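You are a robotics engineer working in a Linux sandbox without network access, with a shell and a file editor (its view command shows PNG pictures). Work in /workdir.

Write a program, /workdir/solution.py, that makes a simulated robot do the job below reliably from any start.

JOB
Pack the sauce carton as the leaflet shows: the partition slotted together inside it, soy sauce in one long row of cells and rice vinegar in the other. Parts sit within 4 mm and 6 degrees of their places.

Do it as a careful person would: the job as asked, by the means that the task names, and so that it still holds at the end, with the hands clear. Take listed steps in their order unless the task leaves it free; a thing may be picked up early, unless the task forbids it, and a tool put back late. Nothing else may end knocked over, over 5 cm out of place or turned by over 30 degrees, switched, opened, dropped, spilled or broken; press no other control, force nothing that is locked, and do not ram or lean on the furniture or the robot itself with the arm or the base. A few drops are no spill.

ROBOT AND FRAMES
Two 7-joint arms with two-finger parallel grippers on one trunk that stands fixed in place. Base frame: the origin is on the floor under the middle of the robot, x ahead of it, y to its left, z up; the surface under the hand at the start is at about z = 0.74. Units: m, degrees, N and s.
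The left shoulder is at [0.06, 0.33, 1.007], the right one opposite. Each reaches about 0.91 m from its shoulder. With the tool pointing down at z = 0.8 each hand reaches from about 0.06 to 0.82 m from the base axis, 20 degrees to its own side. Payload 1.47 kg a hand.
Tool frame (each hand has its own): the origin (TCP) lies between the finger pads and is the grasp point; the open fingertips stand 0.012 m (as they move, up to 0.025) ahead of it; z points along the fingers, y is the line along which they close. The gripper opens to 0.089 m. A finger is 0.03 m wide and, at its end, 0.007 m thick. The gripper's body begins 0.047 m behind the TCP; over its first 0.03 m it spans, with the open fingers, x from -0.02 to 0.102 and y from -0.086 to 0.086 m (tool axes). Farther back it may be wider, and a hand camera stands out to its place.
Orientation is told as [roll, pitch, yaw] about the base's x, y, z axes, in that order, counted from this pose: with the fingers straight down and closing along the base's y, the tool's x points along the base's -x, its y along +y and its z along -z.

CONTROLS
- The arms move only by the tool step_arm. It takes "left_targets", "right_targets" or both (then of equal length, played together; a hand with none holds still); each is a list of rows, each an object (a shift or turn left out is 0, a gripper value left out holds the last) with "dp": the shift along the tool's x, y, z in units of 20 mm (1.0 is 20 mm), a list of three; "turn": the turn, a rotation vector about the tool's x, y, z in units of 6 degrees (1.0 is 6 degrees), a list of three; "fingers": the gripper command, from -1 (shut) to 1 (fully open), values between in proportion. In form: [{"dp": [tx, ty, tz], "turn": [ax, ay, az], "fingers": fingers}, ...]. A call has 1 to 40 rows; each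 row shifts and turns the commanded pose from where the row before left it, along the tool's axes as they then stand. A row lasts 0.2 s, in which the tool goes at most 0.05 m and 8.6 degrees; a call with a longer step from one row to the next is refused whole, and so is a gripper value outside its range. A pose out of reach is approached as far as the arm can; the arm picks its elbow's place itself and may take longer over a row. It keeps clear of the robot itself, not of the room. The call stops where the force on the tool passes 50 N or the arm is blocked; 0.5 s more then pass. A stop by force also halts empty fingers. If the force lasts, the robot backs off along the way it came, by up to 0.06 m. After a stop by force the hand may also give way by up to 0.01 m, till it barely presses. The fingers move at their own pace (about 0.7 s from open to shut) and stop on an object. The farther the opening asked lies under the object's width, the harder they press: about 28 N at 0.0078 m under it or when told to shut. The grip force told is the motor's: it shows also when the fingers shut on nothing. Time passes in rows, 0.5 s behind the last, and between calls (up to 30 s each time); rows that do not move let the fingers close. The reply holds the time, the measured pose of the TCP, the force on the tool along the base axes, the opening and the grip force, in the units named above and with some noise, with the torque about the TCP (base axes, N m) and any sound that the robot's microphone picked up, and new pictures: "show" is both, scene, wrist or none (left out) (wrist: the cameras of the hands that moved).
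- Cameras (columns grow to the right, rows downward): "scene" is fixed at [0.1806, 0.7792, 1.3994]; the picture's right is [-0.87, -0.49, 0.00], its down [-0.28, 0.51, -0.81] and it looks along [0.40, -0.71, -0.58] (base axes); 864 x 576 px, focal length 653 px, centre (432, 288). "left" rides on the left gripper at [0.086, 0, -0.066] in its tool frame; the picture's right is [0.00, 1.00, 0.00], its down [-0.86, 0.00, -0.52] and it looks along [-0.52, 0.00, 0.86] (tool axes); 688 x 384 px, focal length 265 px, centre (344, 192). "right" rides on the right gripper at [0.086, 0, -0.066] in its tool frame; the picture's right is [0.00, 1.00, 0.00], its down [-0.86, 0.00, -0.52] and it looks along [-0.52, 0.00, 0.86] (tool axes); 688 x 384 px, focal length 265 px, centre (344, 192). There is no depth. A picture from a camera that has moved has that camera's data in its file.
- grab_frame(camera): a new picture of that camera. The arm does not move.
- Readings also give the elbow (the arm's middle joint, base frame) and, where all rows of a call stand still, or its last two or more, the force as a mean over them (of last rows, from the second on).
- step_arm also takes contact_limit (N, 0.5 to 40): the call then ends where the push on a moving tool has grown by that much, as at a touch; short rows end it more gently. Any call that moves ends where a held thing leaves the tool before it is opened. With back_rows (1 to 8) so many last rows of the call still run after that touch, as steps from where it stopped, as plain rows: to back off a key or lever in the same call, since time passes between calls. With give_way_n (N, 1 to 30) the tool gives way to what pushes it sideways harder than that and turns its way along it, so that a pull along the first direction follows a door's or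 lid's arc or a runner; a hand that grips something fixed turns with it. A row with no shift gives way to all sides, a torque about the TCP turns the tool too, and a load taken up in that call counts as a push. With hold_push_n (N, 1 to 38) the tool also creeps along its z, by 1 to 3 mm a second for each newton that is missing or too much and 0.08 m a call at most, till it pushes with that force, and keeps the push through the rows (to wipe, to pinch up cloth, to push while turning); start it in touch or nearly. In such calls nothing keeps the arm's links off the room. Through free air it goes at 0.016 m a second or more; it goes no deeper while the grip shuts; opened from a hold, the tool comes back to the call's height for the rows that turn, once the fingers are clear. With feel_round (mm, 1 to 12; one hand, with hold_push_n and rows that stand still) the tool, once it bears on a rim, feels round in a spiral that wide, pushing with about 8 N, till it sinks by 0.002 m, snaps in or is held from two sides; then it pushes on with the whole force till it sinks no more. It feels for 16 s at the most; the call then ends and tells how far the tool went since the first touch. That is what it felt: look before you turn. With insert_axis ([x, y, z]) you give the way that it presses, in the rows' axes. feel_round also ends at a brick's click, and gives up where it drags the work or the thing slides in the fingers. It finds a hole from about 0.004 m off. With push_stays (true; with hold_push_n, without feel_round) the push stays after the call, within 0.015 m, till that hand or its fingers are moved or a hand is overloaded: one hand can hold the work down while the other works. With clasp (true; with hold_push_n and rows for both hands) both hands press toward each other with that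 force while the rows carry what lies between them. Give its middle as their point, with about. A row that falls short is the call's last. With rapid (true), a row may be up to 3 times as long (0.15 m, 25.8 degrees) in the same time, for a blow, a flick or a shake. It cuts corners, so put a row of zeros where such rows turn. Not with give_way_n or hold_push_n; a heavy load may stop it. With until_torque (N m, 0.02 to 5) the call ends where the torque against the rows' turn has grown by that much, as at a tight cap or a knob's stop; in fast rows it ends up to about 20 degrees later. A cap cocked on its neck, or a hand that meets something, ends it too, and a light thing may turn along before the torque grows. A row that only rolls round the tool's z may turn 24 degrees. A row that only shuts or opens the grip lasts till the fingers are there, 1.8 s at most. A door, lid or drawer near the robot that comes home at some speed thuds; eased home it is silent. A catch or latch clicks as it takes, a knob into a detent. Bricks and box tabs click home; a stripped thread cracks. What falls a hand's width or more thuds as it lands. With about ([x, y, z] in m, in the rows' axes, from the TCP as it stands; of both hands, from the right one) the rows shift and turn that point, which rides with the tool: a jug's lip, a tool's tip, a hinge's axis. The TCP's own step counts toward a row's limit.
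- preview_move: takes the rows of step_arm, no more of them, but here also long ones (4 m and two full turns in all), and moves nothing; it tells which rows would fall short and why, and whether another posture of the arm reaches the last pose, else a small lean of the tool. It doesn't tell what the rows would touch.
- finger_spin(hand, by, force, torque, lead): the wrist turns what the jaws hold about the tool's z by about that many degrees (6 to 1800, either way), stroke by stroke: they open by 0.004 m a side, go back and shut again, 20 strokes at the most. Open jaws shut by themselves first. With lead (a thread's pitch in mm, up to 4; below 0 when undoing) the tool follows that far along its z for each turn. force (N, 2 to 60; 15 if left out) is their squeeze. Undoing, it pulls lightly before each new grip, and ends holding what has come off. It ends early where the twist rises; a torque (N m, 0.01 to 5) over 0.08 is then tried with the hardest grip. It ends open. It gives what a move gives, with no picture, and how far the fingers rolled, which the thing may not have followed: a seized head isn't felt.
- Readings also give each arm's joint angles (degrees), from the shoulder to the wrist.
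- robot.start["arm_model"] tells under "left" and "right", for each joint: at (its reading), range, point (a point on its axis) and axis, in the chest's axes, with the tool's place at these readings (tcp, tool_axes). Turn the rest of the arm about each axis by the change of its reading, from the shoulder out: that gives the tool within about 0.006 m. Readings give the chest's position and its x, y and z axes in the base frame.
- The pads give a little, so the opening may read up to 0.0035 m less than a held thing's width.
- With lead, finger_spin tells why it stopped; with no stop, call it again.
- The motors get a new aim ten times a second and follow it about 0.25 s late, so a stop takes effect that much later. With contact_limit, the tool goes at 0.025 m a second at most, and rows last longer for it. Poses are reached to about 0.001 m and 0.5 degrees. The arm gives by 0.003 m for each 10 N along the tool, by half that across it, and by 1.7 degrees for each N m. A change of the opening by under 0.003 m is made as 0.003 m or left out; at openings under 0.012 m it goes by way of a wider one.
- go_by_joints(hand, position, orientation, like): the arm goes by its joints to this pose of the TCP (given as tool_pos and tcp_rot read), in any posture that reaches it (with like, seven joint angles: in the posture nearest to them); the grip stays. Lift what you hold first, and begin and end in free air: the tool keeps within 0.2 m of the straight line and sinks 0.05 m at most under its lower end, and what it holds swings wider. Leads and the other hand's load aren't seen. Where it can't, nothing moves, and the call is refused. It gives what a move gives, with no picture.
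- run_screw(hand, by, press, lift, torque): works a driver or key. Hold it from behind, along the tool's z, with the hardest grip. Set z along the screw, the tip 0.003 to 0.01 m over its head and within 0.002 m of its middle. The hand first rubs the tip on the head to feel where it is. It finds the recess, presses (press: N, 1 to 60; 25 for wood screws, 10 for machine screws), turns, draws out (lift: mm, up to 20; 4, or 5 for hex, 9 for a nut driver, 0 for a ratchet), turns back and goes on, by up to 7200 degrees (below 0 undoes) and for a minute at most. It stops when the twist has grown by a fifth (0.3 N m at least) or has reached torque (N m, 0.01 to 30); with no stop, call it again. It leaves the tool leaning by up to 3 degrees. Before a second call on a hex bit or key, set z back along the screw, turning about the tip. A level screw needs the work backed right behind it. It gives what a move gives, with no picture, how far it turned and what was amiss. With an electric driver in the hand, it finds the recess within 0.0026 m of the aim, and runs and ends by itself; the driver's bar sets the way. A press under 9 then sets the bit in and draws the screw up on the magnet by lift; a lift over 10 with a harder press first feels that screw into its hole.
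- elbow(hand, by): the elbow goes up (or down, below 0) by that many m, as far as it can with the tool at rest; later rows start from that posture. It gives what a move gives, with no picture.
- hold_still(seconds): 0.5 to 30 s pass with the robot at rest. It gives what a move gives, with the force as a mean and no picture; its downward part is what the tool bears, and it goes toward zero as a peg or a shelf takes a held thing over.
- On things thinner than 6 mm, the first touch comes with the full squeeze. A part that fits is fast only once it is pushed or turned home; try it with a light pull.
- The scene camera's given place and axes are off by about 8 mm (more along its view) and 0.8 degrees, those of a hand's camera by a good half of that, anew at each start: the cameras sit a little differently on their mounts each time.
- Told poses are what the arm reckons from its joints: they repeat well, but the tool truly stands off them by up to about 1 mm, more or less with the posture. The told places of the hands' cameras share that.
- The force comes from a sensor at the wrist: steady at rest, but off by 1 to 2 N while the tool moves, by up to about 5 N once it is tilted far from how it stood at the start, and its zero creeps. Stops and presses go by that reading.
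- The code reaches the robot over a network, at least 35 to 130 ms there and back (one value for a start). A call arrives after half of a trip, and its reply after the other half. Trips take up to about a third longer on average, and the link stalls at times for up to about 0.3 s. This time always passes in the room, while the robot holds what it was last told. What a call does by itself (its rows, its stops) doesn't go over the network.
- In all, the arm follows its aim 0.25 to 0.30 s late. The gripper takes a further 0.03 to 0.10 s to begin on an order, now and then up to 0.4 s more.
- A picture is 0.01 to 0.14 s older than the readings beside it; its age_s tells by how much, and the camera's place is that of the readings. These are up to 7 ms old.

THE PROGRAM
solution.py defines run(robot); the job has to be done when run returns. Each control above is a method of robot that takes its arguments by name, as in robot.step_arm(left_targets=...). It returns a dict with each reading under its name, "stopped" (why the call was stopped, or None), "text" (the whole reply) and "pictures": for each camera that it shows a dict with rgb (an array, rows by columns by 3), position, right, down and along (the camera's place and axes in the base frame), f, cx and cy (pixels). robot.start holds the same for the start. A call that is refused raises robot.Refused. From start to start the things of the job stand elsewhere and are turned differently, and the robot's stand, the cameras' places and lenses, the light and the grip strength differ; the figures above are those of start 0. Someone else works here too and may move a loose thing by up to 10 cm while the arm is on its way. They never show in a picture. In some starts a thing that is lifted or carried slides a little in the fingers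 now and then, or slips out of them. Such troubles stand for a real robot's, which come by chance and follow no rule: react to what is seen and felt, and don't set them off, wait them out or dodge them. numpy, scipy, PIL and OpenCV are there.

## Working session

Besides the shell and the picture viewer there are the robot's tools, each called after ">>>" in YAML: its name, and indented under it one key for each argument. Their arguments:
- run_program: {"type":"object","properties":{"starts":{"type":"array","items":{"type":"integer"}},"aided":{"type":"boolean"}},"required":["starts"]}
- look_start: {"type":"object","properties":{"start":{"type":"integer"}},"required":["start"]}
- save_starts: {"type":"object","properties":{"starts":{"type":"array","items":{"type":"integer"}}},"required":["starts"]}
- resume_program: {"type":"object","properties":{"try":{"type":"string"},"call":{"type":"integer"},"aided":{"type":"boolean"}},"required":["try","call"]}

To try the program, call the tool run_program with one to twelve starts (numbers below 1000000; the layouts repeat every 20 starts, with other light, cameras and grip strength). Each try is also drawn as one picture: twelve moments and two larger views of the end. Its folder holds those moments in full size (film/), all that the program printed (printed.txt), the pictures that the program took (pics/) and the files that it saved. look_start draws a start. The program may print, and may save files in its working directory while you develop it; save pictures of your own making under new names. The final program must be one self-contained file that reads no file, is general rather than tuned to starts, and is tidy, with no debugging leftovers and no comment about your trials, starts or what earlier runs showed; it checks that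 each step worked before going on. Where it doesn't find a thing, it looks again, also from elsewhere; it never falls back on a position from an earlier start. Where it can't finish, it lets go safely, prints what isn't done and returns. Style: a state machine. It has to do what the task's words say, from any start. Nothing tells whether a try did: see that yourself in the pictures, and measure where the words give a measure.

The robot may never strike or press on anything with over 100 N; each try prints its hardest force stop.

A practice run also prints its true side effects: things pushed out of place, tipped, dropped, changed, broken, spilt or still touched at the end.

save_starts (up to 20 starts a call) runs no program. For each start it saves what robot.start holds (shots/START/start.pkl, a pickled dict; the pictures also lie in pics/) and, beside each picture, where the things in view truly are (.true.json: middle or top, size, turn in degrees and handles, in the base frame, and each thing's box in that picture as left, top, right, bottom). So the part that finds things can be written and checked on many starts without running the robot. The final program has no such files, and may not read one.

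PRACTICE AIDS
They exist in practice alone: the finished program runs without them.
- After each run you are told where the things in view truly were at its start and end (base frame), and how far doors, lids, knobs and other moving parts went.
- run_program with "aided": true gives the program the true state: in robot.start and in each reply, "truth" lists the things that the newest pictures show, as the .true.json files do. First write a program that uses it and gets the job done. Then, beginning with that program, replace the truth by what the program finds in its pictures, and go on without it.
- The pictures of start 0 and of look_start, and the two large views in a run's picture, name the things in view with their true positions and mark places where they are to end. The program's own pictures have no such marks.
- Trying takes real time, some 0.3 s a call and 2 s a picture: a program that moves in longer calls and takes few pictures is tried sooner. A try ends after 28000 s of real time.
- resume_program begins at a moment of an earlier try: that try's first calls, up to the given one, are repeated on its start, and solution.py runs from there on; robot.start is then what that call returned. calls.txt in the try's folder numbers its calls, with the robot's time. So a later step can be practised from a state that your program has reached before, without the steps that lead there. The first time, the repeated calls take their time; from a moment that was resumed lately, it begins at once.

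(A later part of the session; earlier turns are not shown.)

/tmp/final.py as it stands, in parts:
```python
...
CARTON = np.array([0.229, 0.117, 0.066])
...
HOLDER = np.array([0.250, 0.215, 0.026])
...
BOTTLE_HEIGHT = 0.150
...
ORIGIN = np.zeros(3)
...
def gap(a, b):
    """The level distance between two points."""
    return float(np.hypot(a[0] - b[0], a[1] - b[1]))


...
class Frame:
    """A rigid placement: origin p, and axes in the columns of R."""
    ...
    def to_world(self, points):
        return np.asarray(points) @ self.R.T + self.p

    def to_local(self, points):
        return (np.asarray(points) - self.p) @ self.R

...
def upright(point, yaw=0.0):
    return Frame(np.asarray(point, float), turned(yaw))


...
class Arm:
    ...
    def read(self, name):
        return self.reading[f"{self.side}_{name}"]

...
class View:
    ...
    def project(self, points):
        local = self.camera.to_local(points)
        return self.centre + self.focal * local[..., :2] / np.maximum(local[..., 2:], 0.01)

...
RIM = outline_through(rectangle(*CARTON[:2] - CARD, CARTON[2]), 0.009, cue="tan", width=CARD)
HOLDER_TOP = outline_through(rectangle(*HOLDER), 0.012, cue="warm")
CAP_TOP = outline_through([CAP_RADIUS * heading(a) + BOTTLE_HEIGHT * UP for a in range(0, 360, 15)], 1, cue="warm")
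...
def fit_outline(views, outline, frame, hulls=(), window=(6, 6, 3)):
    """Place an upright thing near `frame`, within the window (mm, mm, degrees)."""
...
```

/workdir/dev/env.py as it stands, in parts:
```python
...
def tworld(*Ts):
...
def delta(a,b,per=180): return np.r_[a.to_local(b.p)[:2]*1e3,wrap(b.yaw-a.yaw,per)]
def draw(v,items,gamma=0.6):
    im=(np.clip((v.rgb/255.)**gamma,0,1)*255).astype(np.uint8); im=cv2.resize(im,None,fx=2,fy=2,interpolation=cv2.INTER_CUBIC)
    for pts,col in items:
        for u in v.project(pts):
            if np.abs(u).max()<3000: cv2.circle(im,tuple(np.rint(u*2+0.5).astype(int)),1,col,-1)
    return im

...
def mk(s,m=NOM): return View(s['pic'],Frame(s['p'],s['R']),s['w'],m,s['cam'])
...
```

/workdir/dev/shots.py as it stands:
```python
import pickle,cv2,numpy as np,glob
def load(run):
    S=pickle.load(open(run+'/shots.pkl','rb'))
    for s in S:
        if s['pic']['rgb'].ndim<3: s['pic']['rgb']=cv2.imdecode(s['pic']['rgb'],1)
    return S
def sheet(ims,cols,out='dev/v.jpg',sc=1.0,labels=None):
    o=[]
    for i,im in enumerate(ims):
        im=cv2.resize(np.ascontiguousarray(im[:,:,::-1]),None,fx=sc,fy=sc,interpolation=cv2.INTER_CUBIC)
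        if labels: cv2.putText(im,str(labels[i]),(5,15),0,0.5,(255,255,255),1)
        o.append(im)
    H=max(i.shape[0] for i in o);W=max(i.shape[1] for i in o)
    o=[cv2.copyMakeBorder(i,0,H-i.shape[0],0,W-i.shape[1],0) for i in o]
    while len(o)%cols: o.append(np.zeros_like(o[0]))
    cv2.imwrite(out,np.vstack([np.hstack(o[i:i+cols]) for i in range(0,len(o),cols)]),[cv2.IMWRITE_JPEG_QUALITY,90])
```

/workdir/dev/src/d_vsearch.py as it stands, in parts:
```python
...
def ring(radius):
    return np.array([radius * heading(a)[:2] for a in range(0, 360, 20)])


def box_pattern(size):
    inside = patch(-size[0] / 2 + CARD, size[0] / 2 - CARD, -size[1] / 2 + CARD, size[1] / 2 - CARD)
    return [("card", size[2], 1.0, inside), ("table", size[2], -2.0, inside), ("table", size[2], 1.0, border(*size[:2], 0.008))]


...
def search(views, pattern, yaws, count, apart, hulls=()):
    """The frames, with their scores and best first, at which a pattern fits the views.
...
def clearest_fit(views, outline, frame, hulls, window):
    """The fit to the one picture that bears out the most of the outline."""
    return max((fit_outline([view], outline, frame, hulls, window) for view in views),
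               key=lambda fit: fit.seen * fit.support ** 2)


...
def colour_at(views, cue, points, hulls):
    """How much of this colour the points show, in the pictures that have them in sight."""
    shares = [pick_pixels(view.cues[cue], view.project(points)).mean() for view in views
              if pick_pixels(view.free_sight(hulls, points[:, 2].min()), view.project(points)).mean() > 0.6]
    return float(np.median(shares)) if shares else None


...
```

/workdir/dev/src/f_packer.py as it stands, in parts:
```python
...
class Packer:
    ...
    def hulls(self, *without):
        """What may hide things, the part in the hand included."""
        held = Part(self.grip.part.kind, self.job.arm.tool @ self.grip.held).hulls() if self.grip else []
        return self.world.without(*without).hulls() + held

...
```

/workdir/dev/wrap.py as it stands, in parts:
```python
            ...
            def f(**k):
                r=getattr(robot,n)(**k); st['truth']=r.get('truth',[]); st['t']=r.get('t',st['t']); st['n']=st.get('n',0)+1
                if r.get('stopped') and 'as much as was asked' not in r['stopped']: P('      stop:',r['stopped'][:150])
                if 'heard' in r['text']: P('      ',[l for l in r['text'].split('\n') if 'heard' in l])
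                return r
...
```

>>> run_program:
  starts: [63,64,65,66,69,70,76,78]
  aided: true

```text
start 63: the program ran to its end; ended at 458 s after 270 calls; force stops 0; side effects: none; picture: runs/018_start63/film.png
truly, at the start (base frame, m): open sauce carton middle [0.593, 0.008, 0.773], turned -100.0 degrees; long partition strip middle [0.56, 0.354, 0.795], turned -67.0 degrees; short partition strip middle [0.527, 0.277, 0.795], turned -67.0 degrees; short partition strip middle [0.597, 0.432, 0.795], turned -67.0 degrees; short partition strip middle [0.431, 0.363, 0.795], turned -67.0 degrees; soy sauce bottle middle [0.396, -0.247, 0.815], turned 0.0 degrees; soy sauce bottle middle [0.764, -0.321, 0.815], turned 154.0 degrees; soy sauce bottle middle [0.465, -0.124, 0.815], turned 106.0 degrees; soy sauce bottle middle [0.446, -0.33, 0.815], turned -109.0 degrees; rice vinegar bottle middle [0.71, -0.464, 0.815], turned -9.0 degrees; rice vinegar bottle middle [0.402, 0.004, 0.815], turned -128.0 degrees; rice vinegar bottle middle [0.6, -0.214, 0.815], turned -173.0 degrees; rice vinegar bottle middle [0.451, -0.489, 0.815], turned -136.0 degrees
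truly, at the end (base frame, m): open sauce carton middle [0.594, 0.008, 0.773], turned -100.0 degrees; long partition strip middle [0.594, 0.009, 0.789], turned -100.0 degrees; short partition strip middle [0.594, 0.009, 0.789], turned -10.0 degrees; short partition strip middle [0.604, 0.064, 0.789], turned -9.0 degrees; short partition strip middle [0.585, -0.046, 0.789], turned -10.0 degrees; soy sauce bottle middle [0.626, 0.032, 0.819], turned 19.0 degrees; soy sauce bottle middle [0.635, 0.087, 0.819], turned 116.0 degrees; rice vinegar bottle middle [0.581, 0.096, 0.819], turned -133.0 degrees; rice vinegar bottle middle [0.571, 0.04, 0.819], turned -152.0 degrees; rice vinegar bottle middle [0.552, -0.07, 0.819], turned -87.0 degrees; strip holder middle [0.537, 0.344, 0.753], turned -67.0 degrees
The carton is packed.

start 64: the program ran to its end; ended at 482 s after 288 calls; force stops 0; side effects: none; picture: runs/018_start64/film.png
truly, at the start (base frame, m): open sauce carton middle [0.578, 0.069, 0.773], turned -90.0 degrees; long partition strip middle [0.576, 0.372, 0.795], turned -82.0 degrees; short partition strip middle [0.525, 0.307, 0.795], turned -82.0 degrees; short partition strip middle [0.633, 0.438, 0.795], turned -82.0 degrees; short partition strip middle [0.454, 0.414, 0.795], turned -82.0 degrees; soy sauce bottle middle [0.444, 0.006, 0.815], turned 115.0 degrees; soy sauce bottle middle [0.702, -0.224, 0.815], turned -2.0 degrees; soy sauce bottle middle [0.516, -0.166, 0.815], turned 119.0 degrees; soy sauce bottle middle [0.61, -0.134, 0.815], turned 41.0 degrees; rice vinegar bottle middle [0.869, -0.349, 0.815], turned -131.0 degrees; rice vinegar bottle middle [0.702, 0.023, 0.815], turned 142.0 degrees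; rice vinegar bottle middle [0.432, -0.085, 0.815], turned 142.0 degrees; rice vinegar bottle middle [0.716, -0.076, 0.815], turned 145.0 degrees; strip holder middle [0.552, 0.369, 0.753], turned -82.0 degrees
truly, at the end (base frame, m): open sauce carton middle [0.579, 0.069, 0.773], turned -90.0 degrees; long partition strip middle [0.579, 0.068, 0.789], turned 90.0 degrees; short partition strip middle [0.579, 0.068, 0.789], turned 0.0 degrees; short partition strip middle [0.579, 0.125, 0.789], turned -179.0 degrees; short partition strip middle [0.579, 0.013, 0.789], turned -179.0 degrees; soy sauce bottle middle [0.606, 0.154, 0.819], turned 115.0 degrees; soy sauce bottle middle [0.606, -0.015, 0.819], turned 19.0 degrees; soy sauce bottle middle [0.606, 0.04, 0.819], turned 133.0 degrees; soy sauce bottle middle [0.607, 0.097, 0.819], turned 60.0 degrees; rice vinegar bottle middle [0.55, -0.015, 0.819], turned -97.0 degrees; rice vinegar bottle middle [0.55, 0.154, 0.819], turned 158.0 degrees; rice vinegar bottle middle [0.55, 0.041, 0.819], turned 146.0 degrees; rice vinegar bottle middle [0.55, 0.098, 0.819], turned 166.0 degrees; strip holder middle [0.552, 0.369, 0.753], turned -82.0 degrees
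The carton is packed.

start 65: the program ran to its end; ended at 595 s after 333 calls; force stops 0; side effects: none; picture: runs/018_start65/film.png
truly, at the start (base frame, m): open sauce carton middle [0.656, 0.025, 0.773], turned -11.0 degrees; long partition strip middle [0.645, 0.254, 0.795], turned -87.0 degrees; short partition strip middle [0.588, 0.193, 0.795], turned -87.0 degrees; short partition strip middle [0.707, 0.315, 0.795], turned -87.0 degrees; short partition strip middle [0.527, 0.306, 0.795], turned -87.0 degrees; soy sauce bottle middle [0.675, -0.556, 0.815], turned 150.0 degrees; soy sauce bottle middle [0.491, -0.511, 0.815], turned 140.0 degrees; soy sauce bottle middle [0.89, -0.286, 0.815], turned 138.0 degrees; soy sauce bottle middle [0.471, 0.013, 0.815], turned 143.0 degrees; rice vinegar bottle middle [0.729, -0.323, 0.815], turned 137.0 degrees; rice vinegar bottle middle [0.538, -0.333, 0.815], turned -112.0 degrees; rice vinegar bottle middle [0.655, -0.13, 0.815], turned 27.0 degrees; rice vinegar bottle middle [0.637, -0.306, 0.815], turned -48.0 degrees; strip holder middle [0.62, 0.252, 0.753], turned -87.0 degrees
truly, at the end (base frame, m): open sauce carton middle [0.634, 0.029, 0.773], turned -10.0 degrees; long partition strip middle [0.634, 0.029, 0.789], turned -11.0 degrees; short partition strip middle [0.634, 0.029, 0.789], turned -101.0 degrees; short partition strip middle [0.689, 0.018, 0.789], turned 80.0 degrees; short partition strip middle [0.579, 0.039, 0.789], turned -102.0 degrees; soy sauce bottle middle [0.555, 0.073, 0.819], turned -151.0 degrees; soy sauce bottle middle [0.611, 0.061, 0.819], turned -157.0 degrees; soy sauce bottle middle [0.666, 0.051, 0.819], turned 167.0 degrees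; soy sauce bottle middle [0.722, 0.043, 0.819], turned 133.0 degrees; rice vinegar bottle middle [0.6, 0.006, 0.819], turned 168.0 degrees; rice vinegar bottle middle [0.545, 0.015, 0.819], turned -76.0 degrees; rice vinegar bottle middle [0.712, -0.014, 0.819], turned 35.0 degrees; rice vinegar bottle middle [0.657, -0.004, 0.819], turned -22.0 degrees
The carton is packed.

start 66: the program ran to its end; ended at 468 s after 275 calls; force stops 0; side effects: none; picture: runs/018_start66/film.png
truly, at the start (base frame, m): open sauce carton middle [0.473, -0.037, 0.773], turned -1.0 degrees; long partition strip middle [0.54, 0.362, 0.795], turned -88.0 degrees; short partition strip middle [0.482, 0.302, 0.795], turned -88.0 degrees; short partition strip middle [0.603, 0.422, 0.795], turned -88.0 degrees; short partition strip middle [0.423, 0.416, 0.795], turned -88.0 degrees; soy sauce bottle middle [0.378, 0.163, 0.815], turned -126.0 degrees; soy sauce bottle middle [0.589, -0.318, 0.815], turned -21.0 degrees; soy sauce bottle middle [0.423, -0.45, 0.815], turned 169.0 degrees; soy sauce bottle middle [0.547, -0.181, 0.815], turned -70.0 degrees; rice vinegar bottle middle [0.387, -0.16, 0.815], turned -109.0 degrees; rice vinegar bottle middle [0.643, 0.073, 0.815], turned 175.0 degrees; rice vinegar bottle middle [0.647, -0.178, 0.815], turned -86.0 degrees; rice vinegar bottle middle [0.521, -0.429, 0.815], turned -89.0 degrees; leaflet middle [0.832, 0.01, 0.873], turned -86.0 degrees; strip holder middle [0.515, 0.361, 0.753], turned -88.0 degrees
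truly, at the end (base frame, m): open sauce carton middle [0.472, -0.037, 0.773], turned -1.0 degrees; long partition strip middle [0.472, -0.037, 0.789], turned 179.0 degrees; short partition strip middle [0.473, -0.037, 0.789], turned -90.0 degrees; short partition strip middle [0.416, -0.037, 0.789], turned 89.0 degrees; short partition strip middle [0.528, -0.038, 0.789], turned 89.0 degrees; soy sauce bottle middle [0.501, -0.01, 0.819], turned -147.0 degrees; soy sauce bottle middle [0.445, -0.009, 0.819], turned 13.0 degrees; soy sauce bottle middle [0.388, -0.008, 0.819], turned -129.0 degrees; soy sauce bottle middle [0.557, -0.009, 0.819], turned -54.0 degrees; rice vinegar bottle middle [0.557, -0.066, 0.819], turned -109.0 degrees; rice vinegar bottle middle [0.501, -0.065, 0.819], turned 172.0 degrees; rice vinegar bottle middle [0.445, -0.065, 0.819], turned -66.0 degrees; rice vinegar bottle middle [0.388, -0.063, 0.819], turned -38.0 degrees; strip holder middle [0.515, 0.361, 0.753], turned -88.0 degrees
The carton is packed.

start 69: the program ran to its end; ended at 657 s after 357 calls; force stops 0; side effects: none; picture: runs/018_start69/film.png
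truly, at the start (base frame, m): open sauce carton middle [0.399, 0.05, 0.773], turned -155.0 degrees; long partition strip middle [0.39, 0.315, 0.795], turned -79.0 degrees; short partition strip middle [0.342, 0.246, 0.795], turned -79.0 degrees; short partition strip middle [0.442, 0.384, 0.795], turned -79.0 degrees; short partition strip middle [0.266, 0.35, 0.795], turned -79.0 degrees; soy sauce bottle middle [0.522, -0.292, 0.815], turned -47.0 degrees; soy sauce bottle middle [0.245, -0.412, 0.815], turned 154.0 degrees; soy sauce bottle middle [0.276, -0.097, 0.815], turned -2.0 degrees; soy sauce bottle middle [0.439, -0.213, 0.815], turned 64.0 degrees; rice vinegar bottle middle [0.432, -0.295, 0.815], turned 32.0 degrees; rice vinegar bottle middle [0.299, -0.226, 0.815], turned 1.0 degrees; rice vinegar bottle middle [0.39, -0.464, 0.815], turned -112.0 degrees; rice vinegar bottle middle [0.628, -0.257, 0.815], turned -170.0 degrees; leaflet middle [0.681, 0.088, 0.873], turned -82.0 degrees; strip holder middle [0.365, 0.31, 0.753], turned -79.0 degrees
truly, at the end (base frame, m): open sauce carton middle [0.401, 0.051, 0.773], turned -155.0 degrees; long partition strip middle [0.401, 0.052, 0.789], turned 25.0 degrees; short partition strip middle [0.401, 0.051, 0.789], turned -65.0 degrees; short partition strip middle [0.452, 0.076, 0.789], turned 115.0 degrees; short partition strip middle [0.351, 0.028, 0.789], turned 115.0 degrees; soy sauce bottle middle [0.387, 0.013, 0.819], turned -5.0 degrees; soy sauce bottle middle [0.337, -0.011, 0.819], turned -133.0 degrees; soy sauce bottle middle [0.492, 0.06, 0.819], turned -7.0 degrees; soy sauce bottle middle [0.439, 0.038, 0.819], turned 91.0 degrees; rice vinegar bottle middle [0.415, 0.088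, 0.819], turned 77.0 degrees; rice vinegar bottle middle [0.466, 0.113, 0.819], turned 25.0 degrees; rice vinegar bottle middle [0.314, 0.04, 0.819], turned -34.0 degrees; rice vinegar bottle middle [0.362, 0.065, 0.819], turned -125.0 degrees; strip holder middle [0.365, 0.31, 0.753], turned -79.0 degrees
PICK: the soy sauce bottle is not where it was
PICK: the soy sauce bottle is not where it was
The carton is packed.

start 70: the program ran to its end; ended at 483 s after 272 calls; force stops 0; side effects: none; picture: runs/018_start70/film.png
truly, at the start (base frame, m): open sauce carton middle [0.405, 0.112, 0.773], turned 175.0 degrees; long partition strip middle [0.424, 0.389, 0.795], turned -80.0 degrees; short partition strip middle [0.375, 0.322, 0.795], turned -80.0 degrees; short partition strip middle [0.478, 0.458, 0.795], turned -80.0 degrees; short partition strip middle [0.301, 0.427, 0.795], turned -80.0 degrees; soy sauce bottle middle [0.536, -0.031, 0.815], turned -8.0 degrees; soy sauce bottle middle [0.736, -0.14, 0.815], turned -139.0 degrees; soy sauce bottle middle [0.399, -0.252, 0.815], turned -151.0 degrees; soy sauce bottle middle [0.53, -0.146, 0.815], turned -106.0 degrees; rice vinegar bottle middle [0.418, -0.378, 0.815], turned 113.0 degrees; rice vinegar bottle middle [0.305, -0.104, 0.815], turned -45.0 degrees; rice vinegar bottle middle [0.511, -0.281, 0.815], turned 144.0 degrees; rice vinegar bottle middle [0.627, -0.277, 0.815], turned -175.0 degrees; strip holder middle [0.399, 0.385, 0.753], turned -80.0 degrees; leaflet middle [0.717, 0.13, 0.873], turned -96.0 degrees
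truly, at the end (base frame, m): open sauce carton middle [0.406, 0.112, 0.773], turned 175.0 degrees; long partition strip middle [0.406, 0.111, 0.789], turned 175.0 degrees; short partition strip middle [0.406, 0.111, 0.789], turned -95.0 degrees; short partition strip middle [0.35, 0.116, 0.789], turned 85.0 degrees; short partition strip middle [0.462, 0.106, 0.789], turned 85.0 degrees; soy sauce bottle middle [0.492, 0.134, 0.819], turned 7.0 degrees; soy sauce bottle middle [0.324, 0.148, 0.819], turned -124.0 degrees; soy sauce bottle middle [0.379, 0.143, 0.819], turned -108.0 degrees; soy sauce bottle middle [0.437, 0.138, 0.819], turned -77.0 degrees; rice vinegar bottle middle [0.32, 0.089, 0.819], turned 180.0 degrees; rice vinegar bottle middle [0.488, 0.077, 0.819], turned -45.0 degrees; rice vinegar bottle middle [0.431, 0.082, 0.819], turned -175.0 degrees; rice vinegar bottle middle [0.374, 0.087, 0.819], turned -128.0 degrees; strip holder middle [0.399, 0.385, 0.753], turned -80.0 degrees
The carton is packed.

start 76: the program ran to its end; ended at 532 s after 307 calls; force stops 0; side effects: none; picture: runs/018_start76/film.png
truly, at the start (base frame, m): open sauce carton middle [0.381, 0.016, 0.773], turned -149.0 degrees; long partition strip middle [0.385, 0.306, 0.795], turned -97.0 degrees; short partition strip middle [0.318, 0.256, 0.795], turned -97.0 degrees; short partition strip middle [0.456, 0.355, 0.795], turned -97.0 degrees; short partition strip middle [0.278, 0.378, 0.795], turned -97.0 degrees; soy sauce bottle middle [0.319, -0.276, 0.815], turned -179.0 degrees; soy sauce bottle middle [0.266, -0.42, 0.815], turned 108.0 degrees; soy sauce bottle middle [0.279, -0.194, 0.815], turned -14.0 degrees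; soy sauce bottle middle [0.43, -0.419, 0.815], turned -19.0 degrees; rice vinegar bottle middle [0.436, -0.175, 0.815], turned -118.0 degrees; rice vinegar bottle middle [0.558, -0.081, 0.815], turned 88.0 degrees; rice vinegar bottle middle [0.411, -0.295, 0.815], turned -66.0 degrees; rice vinegar bottle middle [0.526, -0.153, 0.815], turned -26.0 degrees; strip holder middle [0.36, 0.309, 0.753], turned -97.0 degrees; leaflet middle [0.752, -0.02, 0.873], turned -83.0 degrees
truly, at the end (base frame, m): open sauce carton middle [0.381, 0.016, 0.773], turned -149.0 degrees; long partition strip middle [0.381, 0.016, 0.789], turned -149.0 degrees; short partition strip middle [0.381, 0.016, 0.789], turned -60.0 degrees; short partition strip middle [0.333, -0.012, 0.789], turned 121.0 degrees; short partition strip middle [0.429, 0.044, 0.789], turned -59.0 degrees; soy sauce bottle middle [0.42, 0.005, 0.819], turned -147.0 degrees; soy sauce bottle middle [0.322, -0.052, 0.819], turned -179.0 degrees; soy sauce bottle middle [0.469, 0.034, 0.819], turned -4.0 degrees; soy sauce bottle middle [0.372, -0.025, 0.819], turned 38.0 degrees; rice vinegar bottle middle [0.439, 0.083, 0.819], turned -93.0 degrees; rice vinegar bottle middle [0.391, 0.055, 0.819], turned 111.0 degrees; rice vinegar bottle middle [0.295, -0.004, 0.819], turned -18.0 degrees; rice vinegar bottle middle [0.342, 0.025, 0.819], turned 5.0 degrees; strip holder middle [0.36, 0.309, 0.753], turned -97.0 degrees
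The carton is packed.

start 78: the program ran to its end; ended at 511 s after 231 calls; force stops 0; side effects: none; picture: runs/018_start78/film.png
truly, at the start (base frame, m): open sauce carton middle [0.684, -0.082, 0.773], turned 4.0 degrees; long partition strip middle [0.672, 0.374, 0.795], turned -93.0 degrees; short partition strip middle [0.609, 0.319, 0.795], turned -93.0 degrees; short partition strip middle [0.74, 0.429, 0.795], turned -93.0 degrees; short partition strip middle [0.56, 0.438, 0.795], turned -93.0 degrees; soy sauce bottle middle [0.623, -0.457, 0.815], turned 87.0 degrees; soy sauce bottle middle [0.71, -0.193, 0.815], turned 86.0 degrees; soy sauce bottle middle [0.471, -0.032, 0.815], turned -63.0 degrees; soy sauce bottle middle [0.61, 0.089, 0.815], turned -72.0 degrees; rice vinegar bottle middle [0.669, -0.333, 0.815], turned 71.0 degrees; rice vinegar bottle middle [0.511, 0.048, 0.815], turned -155.0 degrees; rice vinegar bottle middle [0.613, -0.242, 0.815], turned -154.0 degrees; rice vinegar bottle middle [0.741, 0.113, 0.815], turned 109.0 degrees
truly, at the end (base frame, m): open sauce carton middle [0.64, -0.085, 0.773], turned 5.0 degrees; long partition strip middle [0.639, -0.085, 0.789], turned -175.0 degrees; short partition strip middle [0.639, -0.085, 0.789], turned 95.0 degrees; short partition strip middle [0.694, -0.081, 0.789], turned 95.0 degrees; short partition strip middle [0.582, 0.163, 0.742], turned -142.0 degrees; soy sauce bottle middle [0.623, -0.457, 0.815], turned 87.0 degrees; soy sauce bottle middle [0.71, -0.193, 0.815], turned 86.0 degrees; soy sauce bottle middle [0.471, -0.032, 0.815], turned -63.0 degrees; soy sauce bottle middle [0.61, 0.089, 0.815], turned -72.0 degrees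; rice vinegar bottle middle [0.669, -0.333, 0.815], turned 71.0 degrees; rice vinegar bottle middle [0.511, 0.048, 0.815], turned -155.0 degrees; rice vinegar bottle middle [0.613, -0.242, 0.815], turned -154.0 degrees; rice vinegar bottle middle [0.741, 0.113, 0.815], turned 109.0 degrees
CARRY: the left arm did not get to its pose: stopped in row 19 (left hand): the held thing left the tool; the commanded pose is now the measured one
Not done: the next short strip was not found; 1 x short strip not packed; 4 x soy sauce bottle not packed; 4 x rice vinegar bottle not packed
```

```bash
cd /workdir && for s in 63 64 65 66 69 70 76; do echo "== $s"; grep -v -E '^(long|short|soy|vinegar) |^     seen|^   end' runs/018_start$s/log.txt | cut -c1-200; done; echo == 78; cut -c1-200 runs/018_start78/log.txt
```

```text
== 63
survey t 32.6 cpu 4.0 shots 0 5 carton (array([0.589, 0.013]), -100) {'long': 0, 'short': 0, 'soy': 0, 'vinegar': 0} packed 0 lying 0 leaflet True -> EXAMINE
examine t 80.5 cpu 5.5 shots 6 13 carton (array([0.593, 0.008]), -100) {'long': 1, 'short': 3, 'soy': 4, 'vinegar': 4} packed 0 lying 0 leaflet True -> CHOOSE
    carry slide 4.3 tilt 0.2 score 0.94 INSERT shot 35
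    carry slide 5.0 tilt 0.7 score 0.71 INSERT shot 65
inspect [] shot 79
finish -> DONE t 457.9 []
== 64
survey t 34.1 cpu 3.9 shots 0 5 carton (array([0.583, 0.065]), -90) {'long': 0, 'short': 0, 'soy': 0, 'vinegar': 0} packed 0 lying 0 leaflet True -> EXAMINE
examine t 80.9 cpu 5.7 shots 6 13 carton (array([0.578, 0.069]), -90) {'long': 1, 'short': 3, 'soy': 4, 'vinegar': 4} packed 0 lying 0 leaflet True -> CHOOSE
    carry slide 23.2 tilt 0.0 score 0.58 INSERT shot 45
inspect [] shot 84
finish -> DONE t 482.2 []
== 65
survey t 33.4 cpu 3.9 shots 0 5 carton (array([0.652, 0.031]), -10) {'long': 0, 'short': 0, 'soy': 0, 'vinegar': 0} packed 0 lying 0 leaflet True -> EXAMINE
examine t 80.1 cpu 5.5 shots 6 13 carton (array([0.656, 0.025]), -11) {'long': 1, 'short': 3, 'soy': 4, 'vinegar': 4} packed 0 lying 0 leaflet True -> CHOOSE
choose -> PULL_CARTON t 80.1 []
pull_carton -> SURVEY t 99.4 []
survey t 127.2 cpu 4.0 shots 15 20 carton (array([0.633, 0.029]), -10) {'long': 1, 'short': 3, 'soy': 4, 'vinegar': 4} packed 0 lying 0 leaflet True -> EXAMINE
examine t 158.4 cpu 4.2 shots 21 25 carton (array([0.633, 0.03 ]), -10) {'long': 1, 'short': 3, 'soy': 4, 'vinegar': 4} packed 0 lying 0 leaflet True -> CHOOSE
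    stand looks 8
    carry slide 5.0 tilt -0.7 score 0.87 INSERT shot 77
    carry slide 3.7 tilt -0.2 score 0.80 INSERT shot 87
inspect [] shot 96
finish -> DONE t 595.0 []
== 66
survey t 33.6 cpu 3.9 shots 0 5 carton (array([ 0.48 , -0.041]), 0) {'long': 0, 'short': 0, 'soy': 0, 'vinegar': 0} packed 0 lying 0 leaflet True -> EXAMINE
examine t 81.5 cpu 5.4 shots 6 13 carton (array([ 0.473, -0.037]), -1) {'long': 1, 'short': 3, 'soy': 4, 'vinegar': 4} packed 0 lying 0 leaflet True -> CHOOSE
    stand looks 4
    carry slide 4.3 tilt -0.2 score 0.87 INSERT shot 51
inspect [] shot 80
finish -> DONE t 467.7 []
== 69
survey t 33.5 cpu 4.0 shots 0 5 carton (array([0.395, 0.048]), -155) {'long': 0, 'short': 0, 'soy': 0, 'vinegar': 0} packed 0 lying 0 leaflet True -> EXAMINE
examine t 82.9 cpu 5.5 shots 6 13 carton (array([0.399, 0.05 ]), -155) {'long': 1, 'short': 3, 'soy': 4, 'vinegar': 4} packed 0 lying 0 leaflet True -> CHOOSE
    stand looks 4
  !! pick t=331.4 call 185 shot 53: Setback('the soy sauce bottle is not where it was') [ 0.257 -0.414  0.951]
recover -> SURVEY t 335.9 []
survey t 358.3 cpu 3.8 shots 54 59 carton (array([0.402, 0.05 ]), -155) {'long': 0, 'short': 0, 'soy': 1, 'vinegar': 4} packed 7 lying 0 leaflet True -> EXAMINE
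examine t 375.8 cpu 3.6 shots 60 62 carton (array([0.402, 0.052]), -155) {'long': 0, 'short': 0, 'soy': 1, 'vinegar': 4} packed 7 lying 0 leaflet True -> CHOOSE
  !! pick t=388.0 call 213 shot 63: Setback('the soy sauce bottle is not where it was') [ 0.257 -0.415  0.951]
recover -> SURVEY t 392.5 []
survey t 418.1 cpu 3.6 shots 64 69 carton (array([0.35 , 0.311]), -79) {'long': 0, 'short': 0, 'soy': 1, 'vinegar': 4} packed 7 lying 0 leaflet True -> EXAMINE
examine t 435.3 cpu 0.1 shots 70 71 carton (array([0.35 , 0.311]), -79) {'long': 0, 'short': 0, 'soy': 1, 'vinegar': 4} packed 7 lying 0 leaflet True -> SURVEY
survey t 466.8 cpu 4.3 shots 72 77 carton (array([0.402, 0.05 ]), -155) {'long': 0, 'short': 0, 'soy': 1, 'vinegar': 4} packed 7 lying 0 leaflet True -> EXAMINE
examine t 486.4 cpu 4.7 shots 78 80 carton (array([0.402, 0.05 ]), -155) {'long': 0, 'short': 0, 'soy': 1, 'vinegar': 4} packed 7 lying 0 leaflet True -> CHOOSE
inspect [] shot 108
finish -> DONE t 657.1 []
== 70
survey t 33.4 cpu 3.9 shots 0 5 carton (array([0.41 , 0.113]), -5) {'long': 0, 'short': 0, 'soy': 0, 'vinegar': 0} packed 0 lying 0 leaflet True -> EXAMINE
examine t 83.9 cpu 5.5 shots 6 13 carton (array([0.405, 0.112]), -5) {'long': 1, 'short': 3, 'soy': 4, 'vinegar': 4} packed 0 lying 0 leaflet True -> CHOOSE
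inspect [] shot 79
finish -> DONE t 482.6 []
== 76
survey t 33.4 cpu 4.2 shots 0 5 carton (array([0.38 , 0.014]), -149) {'long': 0, 'short': 0, 'soy': 0, 'vinegar': 0} packed 0 lying 0 leaflet True -> SURVEY
survey t 66.9 cpu 4.7 shots 6 11 carton (array([0.38 , 0.014]), -149) {'long': 0, 'short': 0, 'soy': 0, 'vinegar': 0} packed 0 lying 0 leaflet True -> EXAMINE
examine t 116.9 cpu 6.9 shots 12 19 carton (array([0.38 , 0.016]), -149) {'long': 1, 'short': 3, 'soy': 4, 'vinegar': 4} packed 0 lying 0 leaflet True -> CHOOSE
    carry slide 13.8 tilt 0.0 score 0.73 INSERT shot 46
    carry slide 4.8 tilt -0.2 score 0.86 INSERT shot 51
    carry slide 26.7 tilt -0.3 score 0.81 INSERT shot 61
    carry slide 6.5 tilt 0.3 score 0.85 INSERT shot 66
inspect [] shot 90
finish -> DONE t 532.3 []
== 78
survey t 32.0 cpu 4.0 shots 0 5 carton (array([ 0.68 , -0.084]), 4) {'long': 0, 'short': 0, 'soy': 0, 'vinegar': 0} packed 0 lying 0 leaflet True -> EXAMINE
examine t 82.2 cpu 5.4 shots 6 13 carton (array([ 0.684, -0.082]), 4) {'long': 1, 'short': 3, 'soy': 4, 'vinegar': 4} packed 0 lying 0 leaflet True -> CHOOSE
choose -> PULL_CARTON t 82.2 []
pull_carton -> SURVEY t 102.0 []
survey t 130.4 cpu 4.0 shots 15 20 carton (array([ 0.639, -0.085]), 5) {'long': 1, 'short': 3, 'soy': 4, 'vinegar': 4} packed 0 lying 0 leaflet True -> EXAMINE
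examine t 162.0 cpu 4.2 shots 21 25 carton (array([ 0.64 , -0.085]), 5) {'long': 1, 'short': 3, 'soy': 4, 'vinegar': 4} packed 0 lying 0 leaflet True -> CHOOSE
long [0.671 0.374] (0.0,) left pitch 15 wind 262 t 162.0 call 68 shot 26
     seen [0.4 0.6] -0.0 TRUE [0. 0. 0.] tilt 0 yaw 0  
short [0.609 0.319] (0,) left pitch 15 wind 268 t 208.9 call 92 shot 34
     seen [-0.  -0.9] -0.1 TRUE [-0.1 -1.   0. ] tilt 0 yaw 0 proud -0.3 
short [0.739 0.429] (1,) left pitch 33 wind 258 t 243.9 call 112 shot 39
     seen [-0.   2.2] -0.1 TRUE [-0.7  2.1  0. ] tilt 0 yaw 0 proud 0.7 
short [0.56  0.438] (-1,) left pitch 0 wind 255 t 281.6 call 133 shot 44
      stop: stopped in row 19 (left hand): the held thing left the tool; the commanded pose is now the measured one
       ['heard: thud']
  !! carry t=302.0 call 143 shot 46: Setback('the left arm did not get to its pose: stopped in row 19 (left hand): the held thing left the tool; the commanded pose is now the measured one') [0.574 0.1
recover -> SURVEY t 306.1 []
survey t 331.5 cpu 3.8 shots 47 52 carton (array([ 0.64 , -0.085]), 5) {'long': 0, 'short': 0, 'soy': 4, 'vinegar': 4} packed 3 lying 0 leaflet True -> EXAMINE
examine t 362.3 cpu 4.1 shots 53 57 carton (array([ 0.64 , -0.085]), 5) {'long': 0, 'short': 0, 'soy': 4, 'vinegar': 4} packed 3 lying 0 leaflet True -> CHOOSE
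choose -> SURVEY t 362.3 []
survey t 398.8 cpu 4.0 shots 58 63 carton (array([ 0.64 , -0.085]), 5) {'long': 0, 'short': 0, 'soy': 4, 'vinegar': 4} packed 3 lying 0 leaflet True -> EXAMINE
examine t 430.1 cpu 4.7 shots 64 68 carton (array([ 0.64 , -0.085]), 5) {'long': 0, 'short': 0, 'soy': 4, 'vinegar': 4} packed 3 lying 0 leaflet True -> CHOOSE
choose -> SURVEY t 430.1 []
survey t 465.7 cpu 4.7 shots 69 74 carton (array([ 0.64 , -0.085]), 5) {'long': 0, 'short': 0, 'soy': 4, 'vinegar': 4} packed 3 lying 0 leaflet True -> EXAMINE
examine t 496.6 cpu 6.0 shots 75 79 carton (array([ 0.64 , -0.085]), 5) {'long': 0, 'short': 0, 'soy': 4, 'vinegar': 4} packed 3 lying 0 leaflet True -> CHOOSE
choose -> FINISH t 496.6 ['the next short strip was not found']
finish -> DONE t 510.6 ['the next short strip was not found', '1 x short strip not packed', '4 x soy sauce bottle not packed', '4 x rice vinegar bottle not packed']
```

View /workdir/runs/018_start78/film.png

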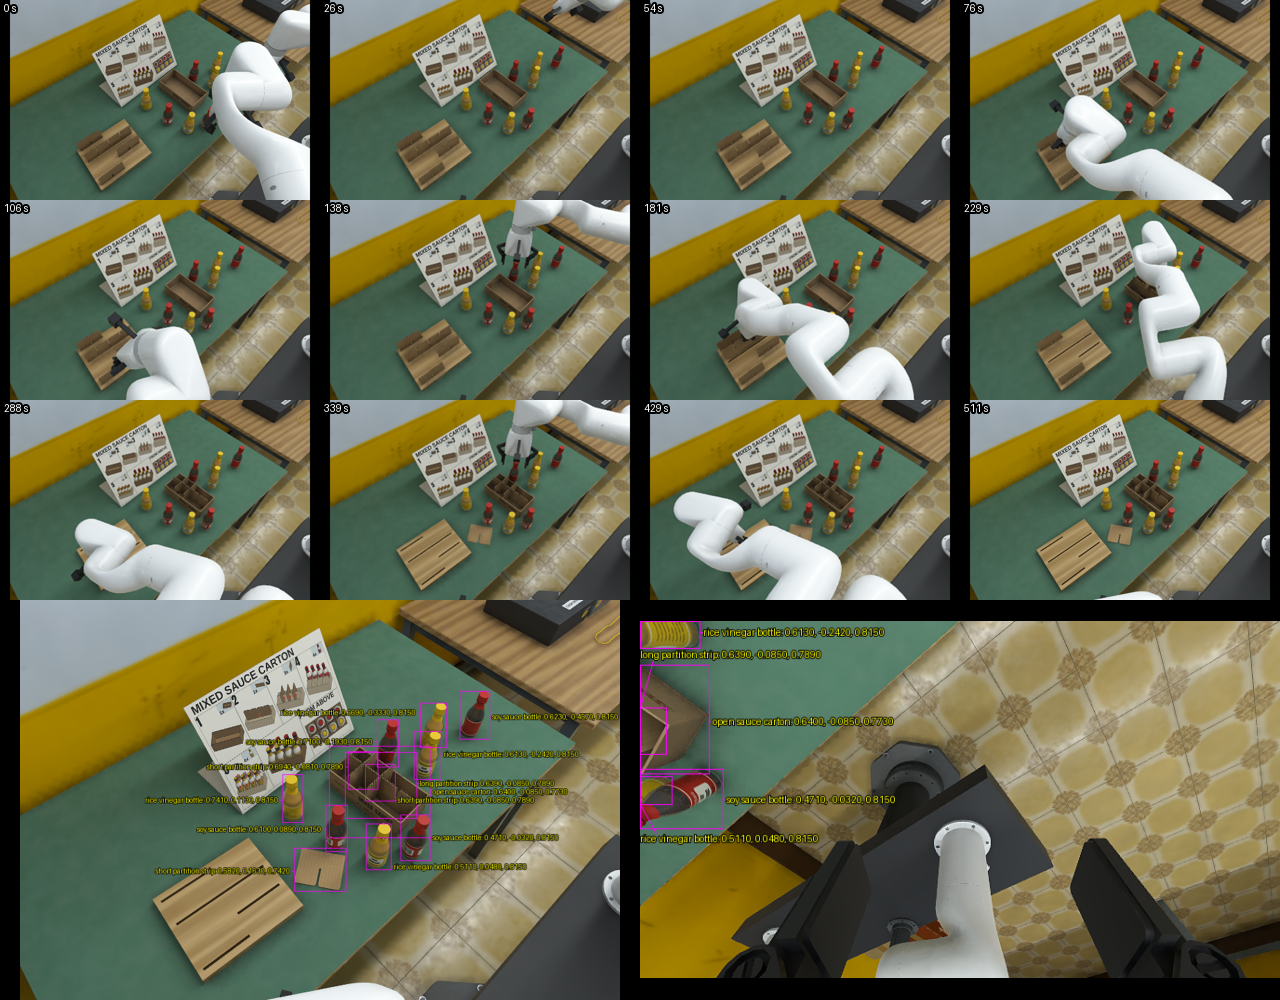

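```bash
cd /workdir && sed -n 140,150p runs/018_start78/calls.txt | cut -c1-160; head -c 1200 dev/exp_release.py; ls runs/018_start78 runs/018_start78/film; cat > /tmp/t7.py <<'E'
exec(open('dev/env.py').read())
S=load('runs/018_start78')
M={c:Frame(*[s for s in S if s['cam']==c][-1]['mount']) for c in('left','right')}
print([t for t in S[56]['truth'] if 'short' in t['name']])
ims=[]
for i in (49,56,57,63):
    ims.append(S[i]['pic']['rgb'])
sheet(ims,2,sc=1.1)
E
python3 /tmp/t7.py
```

```text
140 294.5 s step_arm
141 296.3 s step_arm
142 297.2 s step_arm
143 302.0 s step_arm
144 304.0 s hold_still
145 305.3 s step_arm
146 306.1 s step_arm
147 308.9 s step_arm
148 309.8 s step_arm
149 312.8 s step_arm
150 314.5 s step_arm

def run(robot):
    L=Arm(robot,'left'); log=open('log.txt','w')
    def P(*a,**k): print(*a,file=log,flush=True,**k)
    rng=np.random.default_rng(1)
    def T(name,r=None): return [t for t in (r or L.reading)['truth'] if name in t['name']][0]
    def frame(t): return upright(np.array(t['centre'])-t['size'][2]/2*UP,t['yaw'])
    p=np.array([0.45,0.22,1.12]); L.go(Pose(p,L.yaw_for(p,180),25)); r=robot.grab_frame(camera='left')
    C=frame(T('carton',r)); S=frame(T('long',r))
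    W=World(carton=C,holder=frame(T('holder',r))); part=Part('long',S); W.parts=[part]
    plan=plan_carry(W,[L],part,C@upright([0,0,CARD]))
    L.go(plan.pick.shifted(0.07*UP),opening=0.03); L.go(L.corrected(plan.pick),touch=8); L.set_fingers(0)
    L.go(plan.pick.shifted(0.05*UP),speed=0.05); L.go(highest(L,L.aim,0.97),highest(L,plan.place,0.97),plan.place.shifted(0.08*UP))
    robot.grab_frame(camera='left')
    L.settle(plan.place.shifted(0.07*UP)); place=plan.place
    P('pitch',place.pitch)
    def tilts(n=4):
        out=[]
        for i in range(n):
            L.reading=robot.hold_still(seconds=0.5+0.07*i); out.append(T('long')['tilt'])
        return out

    def grey(): return cv2.cvtColor(robot.graruns/018_start78:
calls.txt
film
film.png
log.txt
pics
printed.txt
shots.pkl
solution.py

runs/018_start78/film:
00_0s.png
01_26s.png
02_54s.png
03_76s.png
04_106s.png
05_138s.png
06_181s.png
07_229s.png
08_288s.png
09_339s.png
10_429s.png
11_511s.png
[{'name': 'short partition strip', 'centre': [0.639, -0.085, 0.789], 'size': [0.107, 0.004, 0.09], 'yaw': 95.0, 'tilt': 1, 'foot_top_z': [0.744, 0.834]}, {'name': 'short partition strip', 'centre': [0.694, -0.081, 0.789], 'size': [0.107, 0.004, 0.09], 'yaw': 95.0, 'tilt': 0, 'foot_top_z': [0.744, 0.834]}, {'name': 'short partition strip', 'centre': [0.582, 0.163, 0.742], 'size': [0.107, 0.004, 0.09], 'yaw': -142.0, 'tilt': 90, 'foot_top_z': [0.74, 0.744]}]
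```

View /workdir/dev/v.jpg

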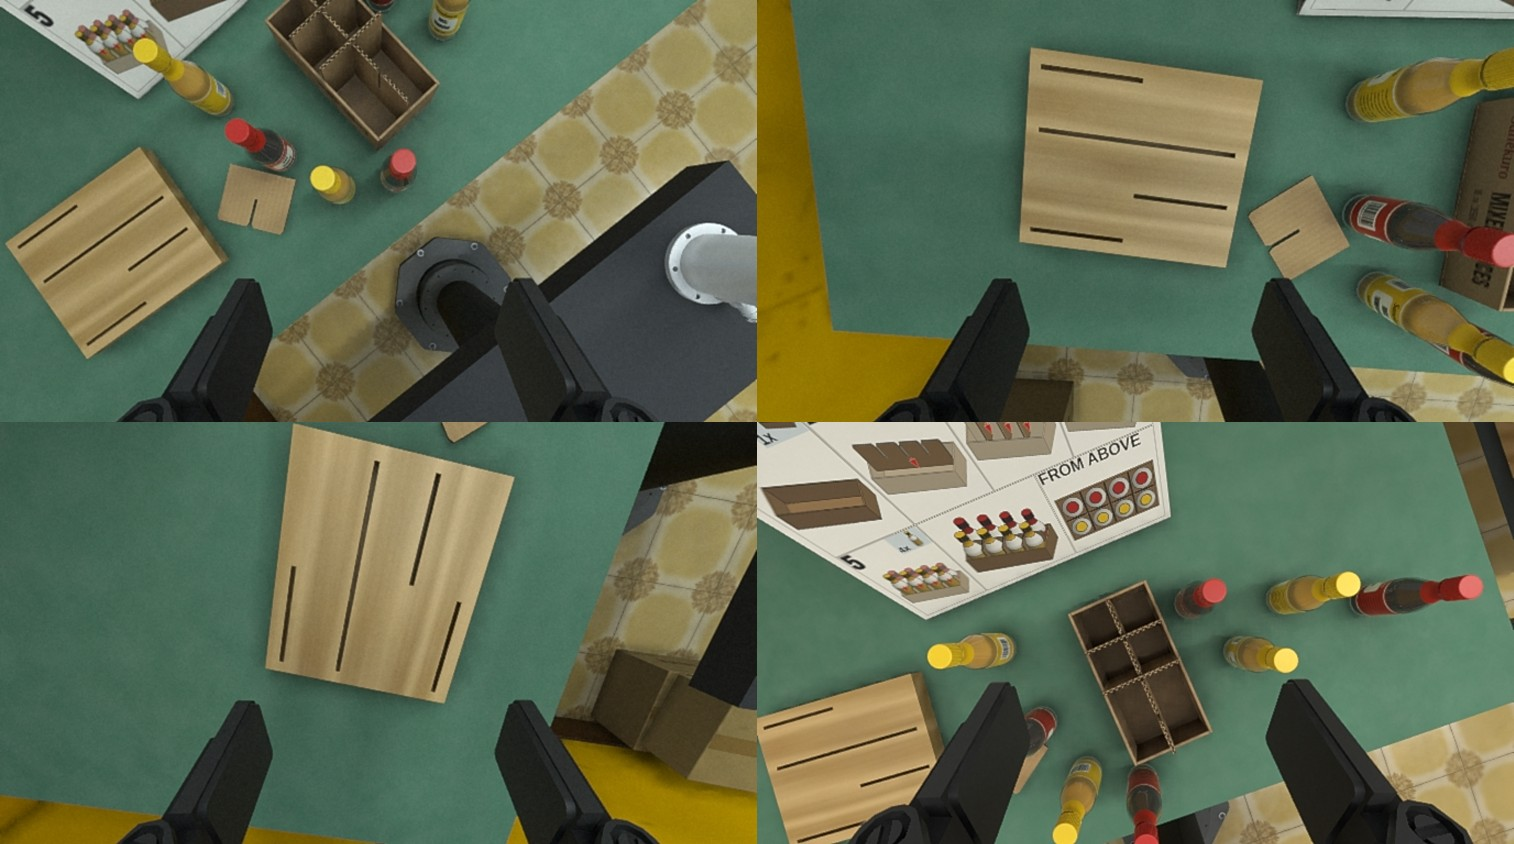

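```bash
cd /workdir && cat >> dev/env.py <<'E'

def real(run):
    S=load(run); M={c:Frame(*[s for s in S if s['cam']==c][-1]['mount']) for c in('left','right')}
    return S,[mk(s,M[s['cam']]) for s in S]
E
cat > /tmp/t8.py <<'E'
exec(open('dev/env.py').read())
S,V=real('runs/018_start69'); W=tworld(S[53]['truth']); part=min(W.parts,key=lambda p:gap(p.frame.p,[0.245,-0.412]))
fit=fit_outline([V[53]],CAP_TOP,part.frame,(),(10,10,0)); print(fit.seen,fit.support,delta(part.frame,fit.frame))
top = fit.frame.to_world([[*point, BOTTLE_HEIGHT] for point in ring(0.006)]); print(colour_at([V[53]],'soy',top,()))
u=V[53].project(top[0]).astype(int); print(V[53].rgb[u[1],u[0]])
ims=[draw(V[53],[(fit.frame.to_world(CAP_TOP.points),(0,255,0))],1)[::2,::2]]
W=tworld(*[s['truth'] for s in S[54:63]]); W.parts=[p for p in W.parts if gap(p.frame.p,W.carton.p)<0.12]
contents=[W.carton.to_local(h) for p in W.parts for h in p.hulls()]
for frame,sc in search(V[64:70], box_pattern(CARTON), range(0, 180, 4), 4, 0.08):
    for fl in (frame, frame @ upright(ORIGIN, 180)):
        fit = clearest_fit(V[64:70], RIM, fl, [fl.to_world(hull) for hull in contents], (14, 14, 5)); print(np.round(fl.p[:2],3),fl.yaw,sc,fit.seen,round(fit.support,2),len(RIM.points))
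print(W.carton.p,W.carton.yaw)
S,V2=real('runs/018_start76'); V2=[mk(s) for s in S[:6]]
for frame,sc in search(V2, box_pattern(HOLDER), range(0, 180, 4), 4, 0.08):
    print(np.round(frame.p[:2],3),frame.yaw,sc,[(f.seen,round(f.support,2)) for f in [fit_outline([v],HOLDER_TOP,frame,(),(14,14,5)) for v in V2]],len(HOLDER_TOP.points))
ims+=[V2[0].rgb,V2[2].rgb,V2[3].rgb]
sheet(ims,2,sc=1)
E
python3 /tmp/t8.py
```

```text
24 0.827802504102389 [-0.02174229  0.47983831 -0.        ]
1.0
[150  49  48]
[0.34  0.312] 100.0 1.5287099 46 0.89 76
[0.34  0.312] -80.00000000000001 1.5287099 50 0.79 76
[0.404 0.052] 24.000000000000004 1.5196736 46 0.93 76
[0.404 0.052] -156.00000000000003 1.5196736 47 1.0 76
[0.416 0.28 ] 100.0 1.3443942 55 0.54 76
[0.416 0.28 ] -80.00000000000001 1.3443942 32 0.7 76
[ 0.52 -0.74] 0.0 1.1341228 42 0.49 76
[ 0.52 -0.74] 180.0 1.1341228 43 0.45 76
[0.401 0.051 0.74 ] -155.0
[0.356 0.308] 84.0 1.8278124 [(67, np.float64(0.58)), (27, np.float64(0.96)), (32, np.float64(0.78)), (0, 0.0), (6, np.float64(1.0)), (70, np.float64(0.46))] 78
[0.38 0.  ] 32.0 0.88502014 [(42, np.float64(0.25)), (32, np.float64(0.44)), (78, np.float64(0.15)), (37, np.float64(0.19)), (14, np.float64(0.79)), (66, np.float64(0.39))] 78
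[ 0.54  -0.808] 0.0 0.839671 [(0, 0.0), (0, 0.0), (0, 0.0), (74, np.float64(0.32)), (39, np.float64(0.06)), (12, np.float64(0.33))] 78
[ 0.46  -0.808] 0.0 0.8359429 [(0, 0.0), (0, 0.0), (0, 0.0), (78, np.float64(0.28)), (28, np.float64(0.12)), (12, np.float64(0.87))] 78
```

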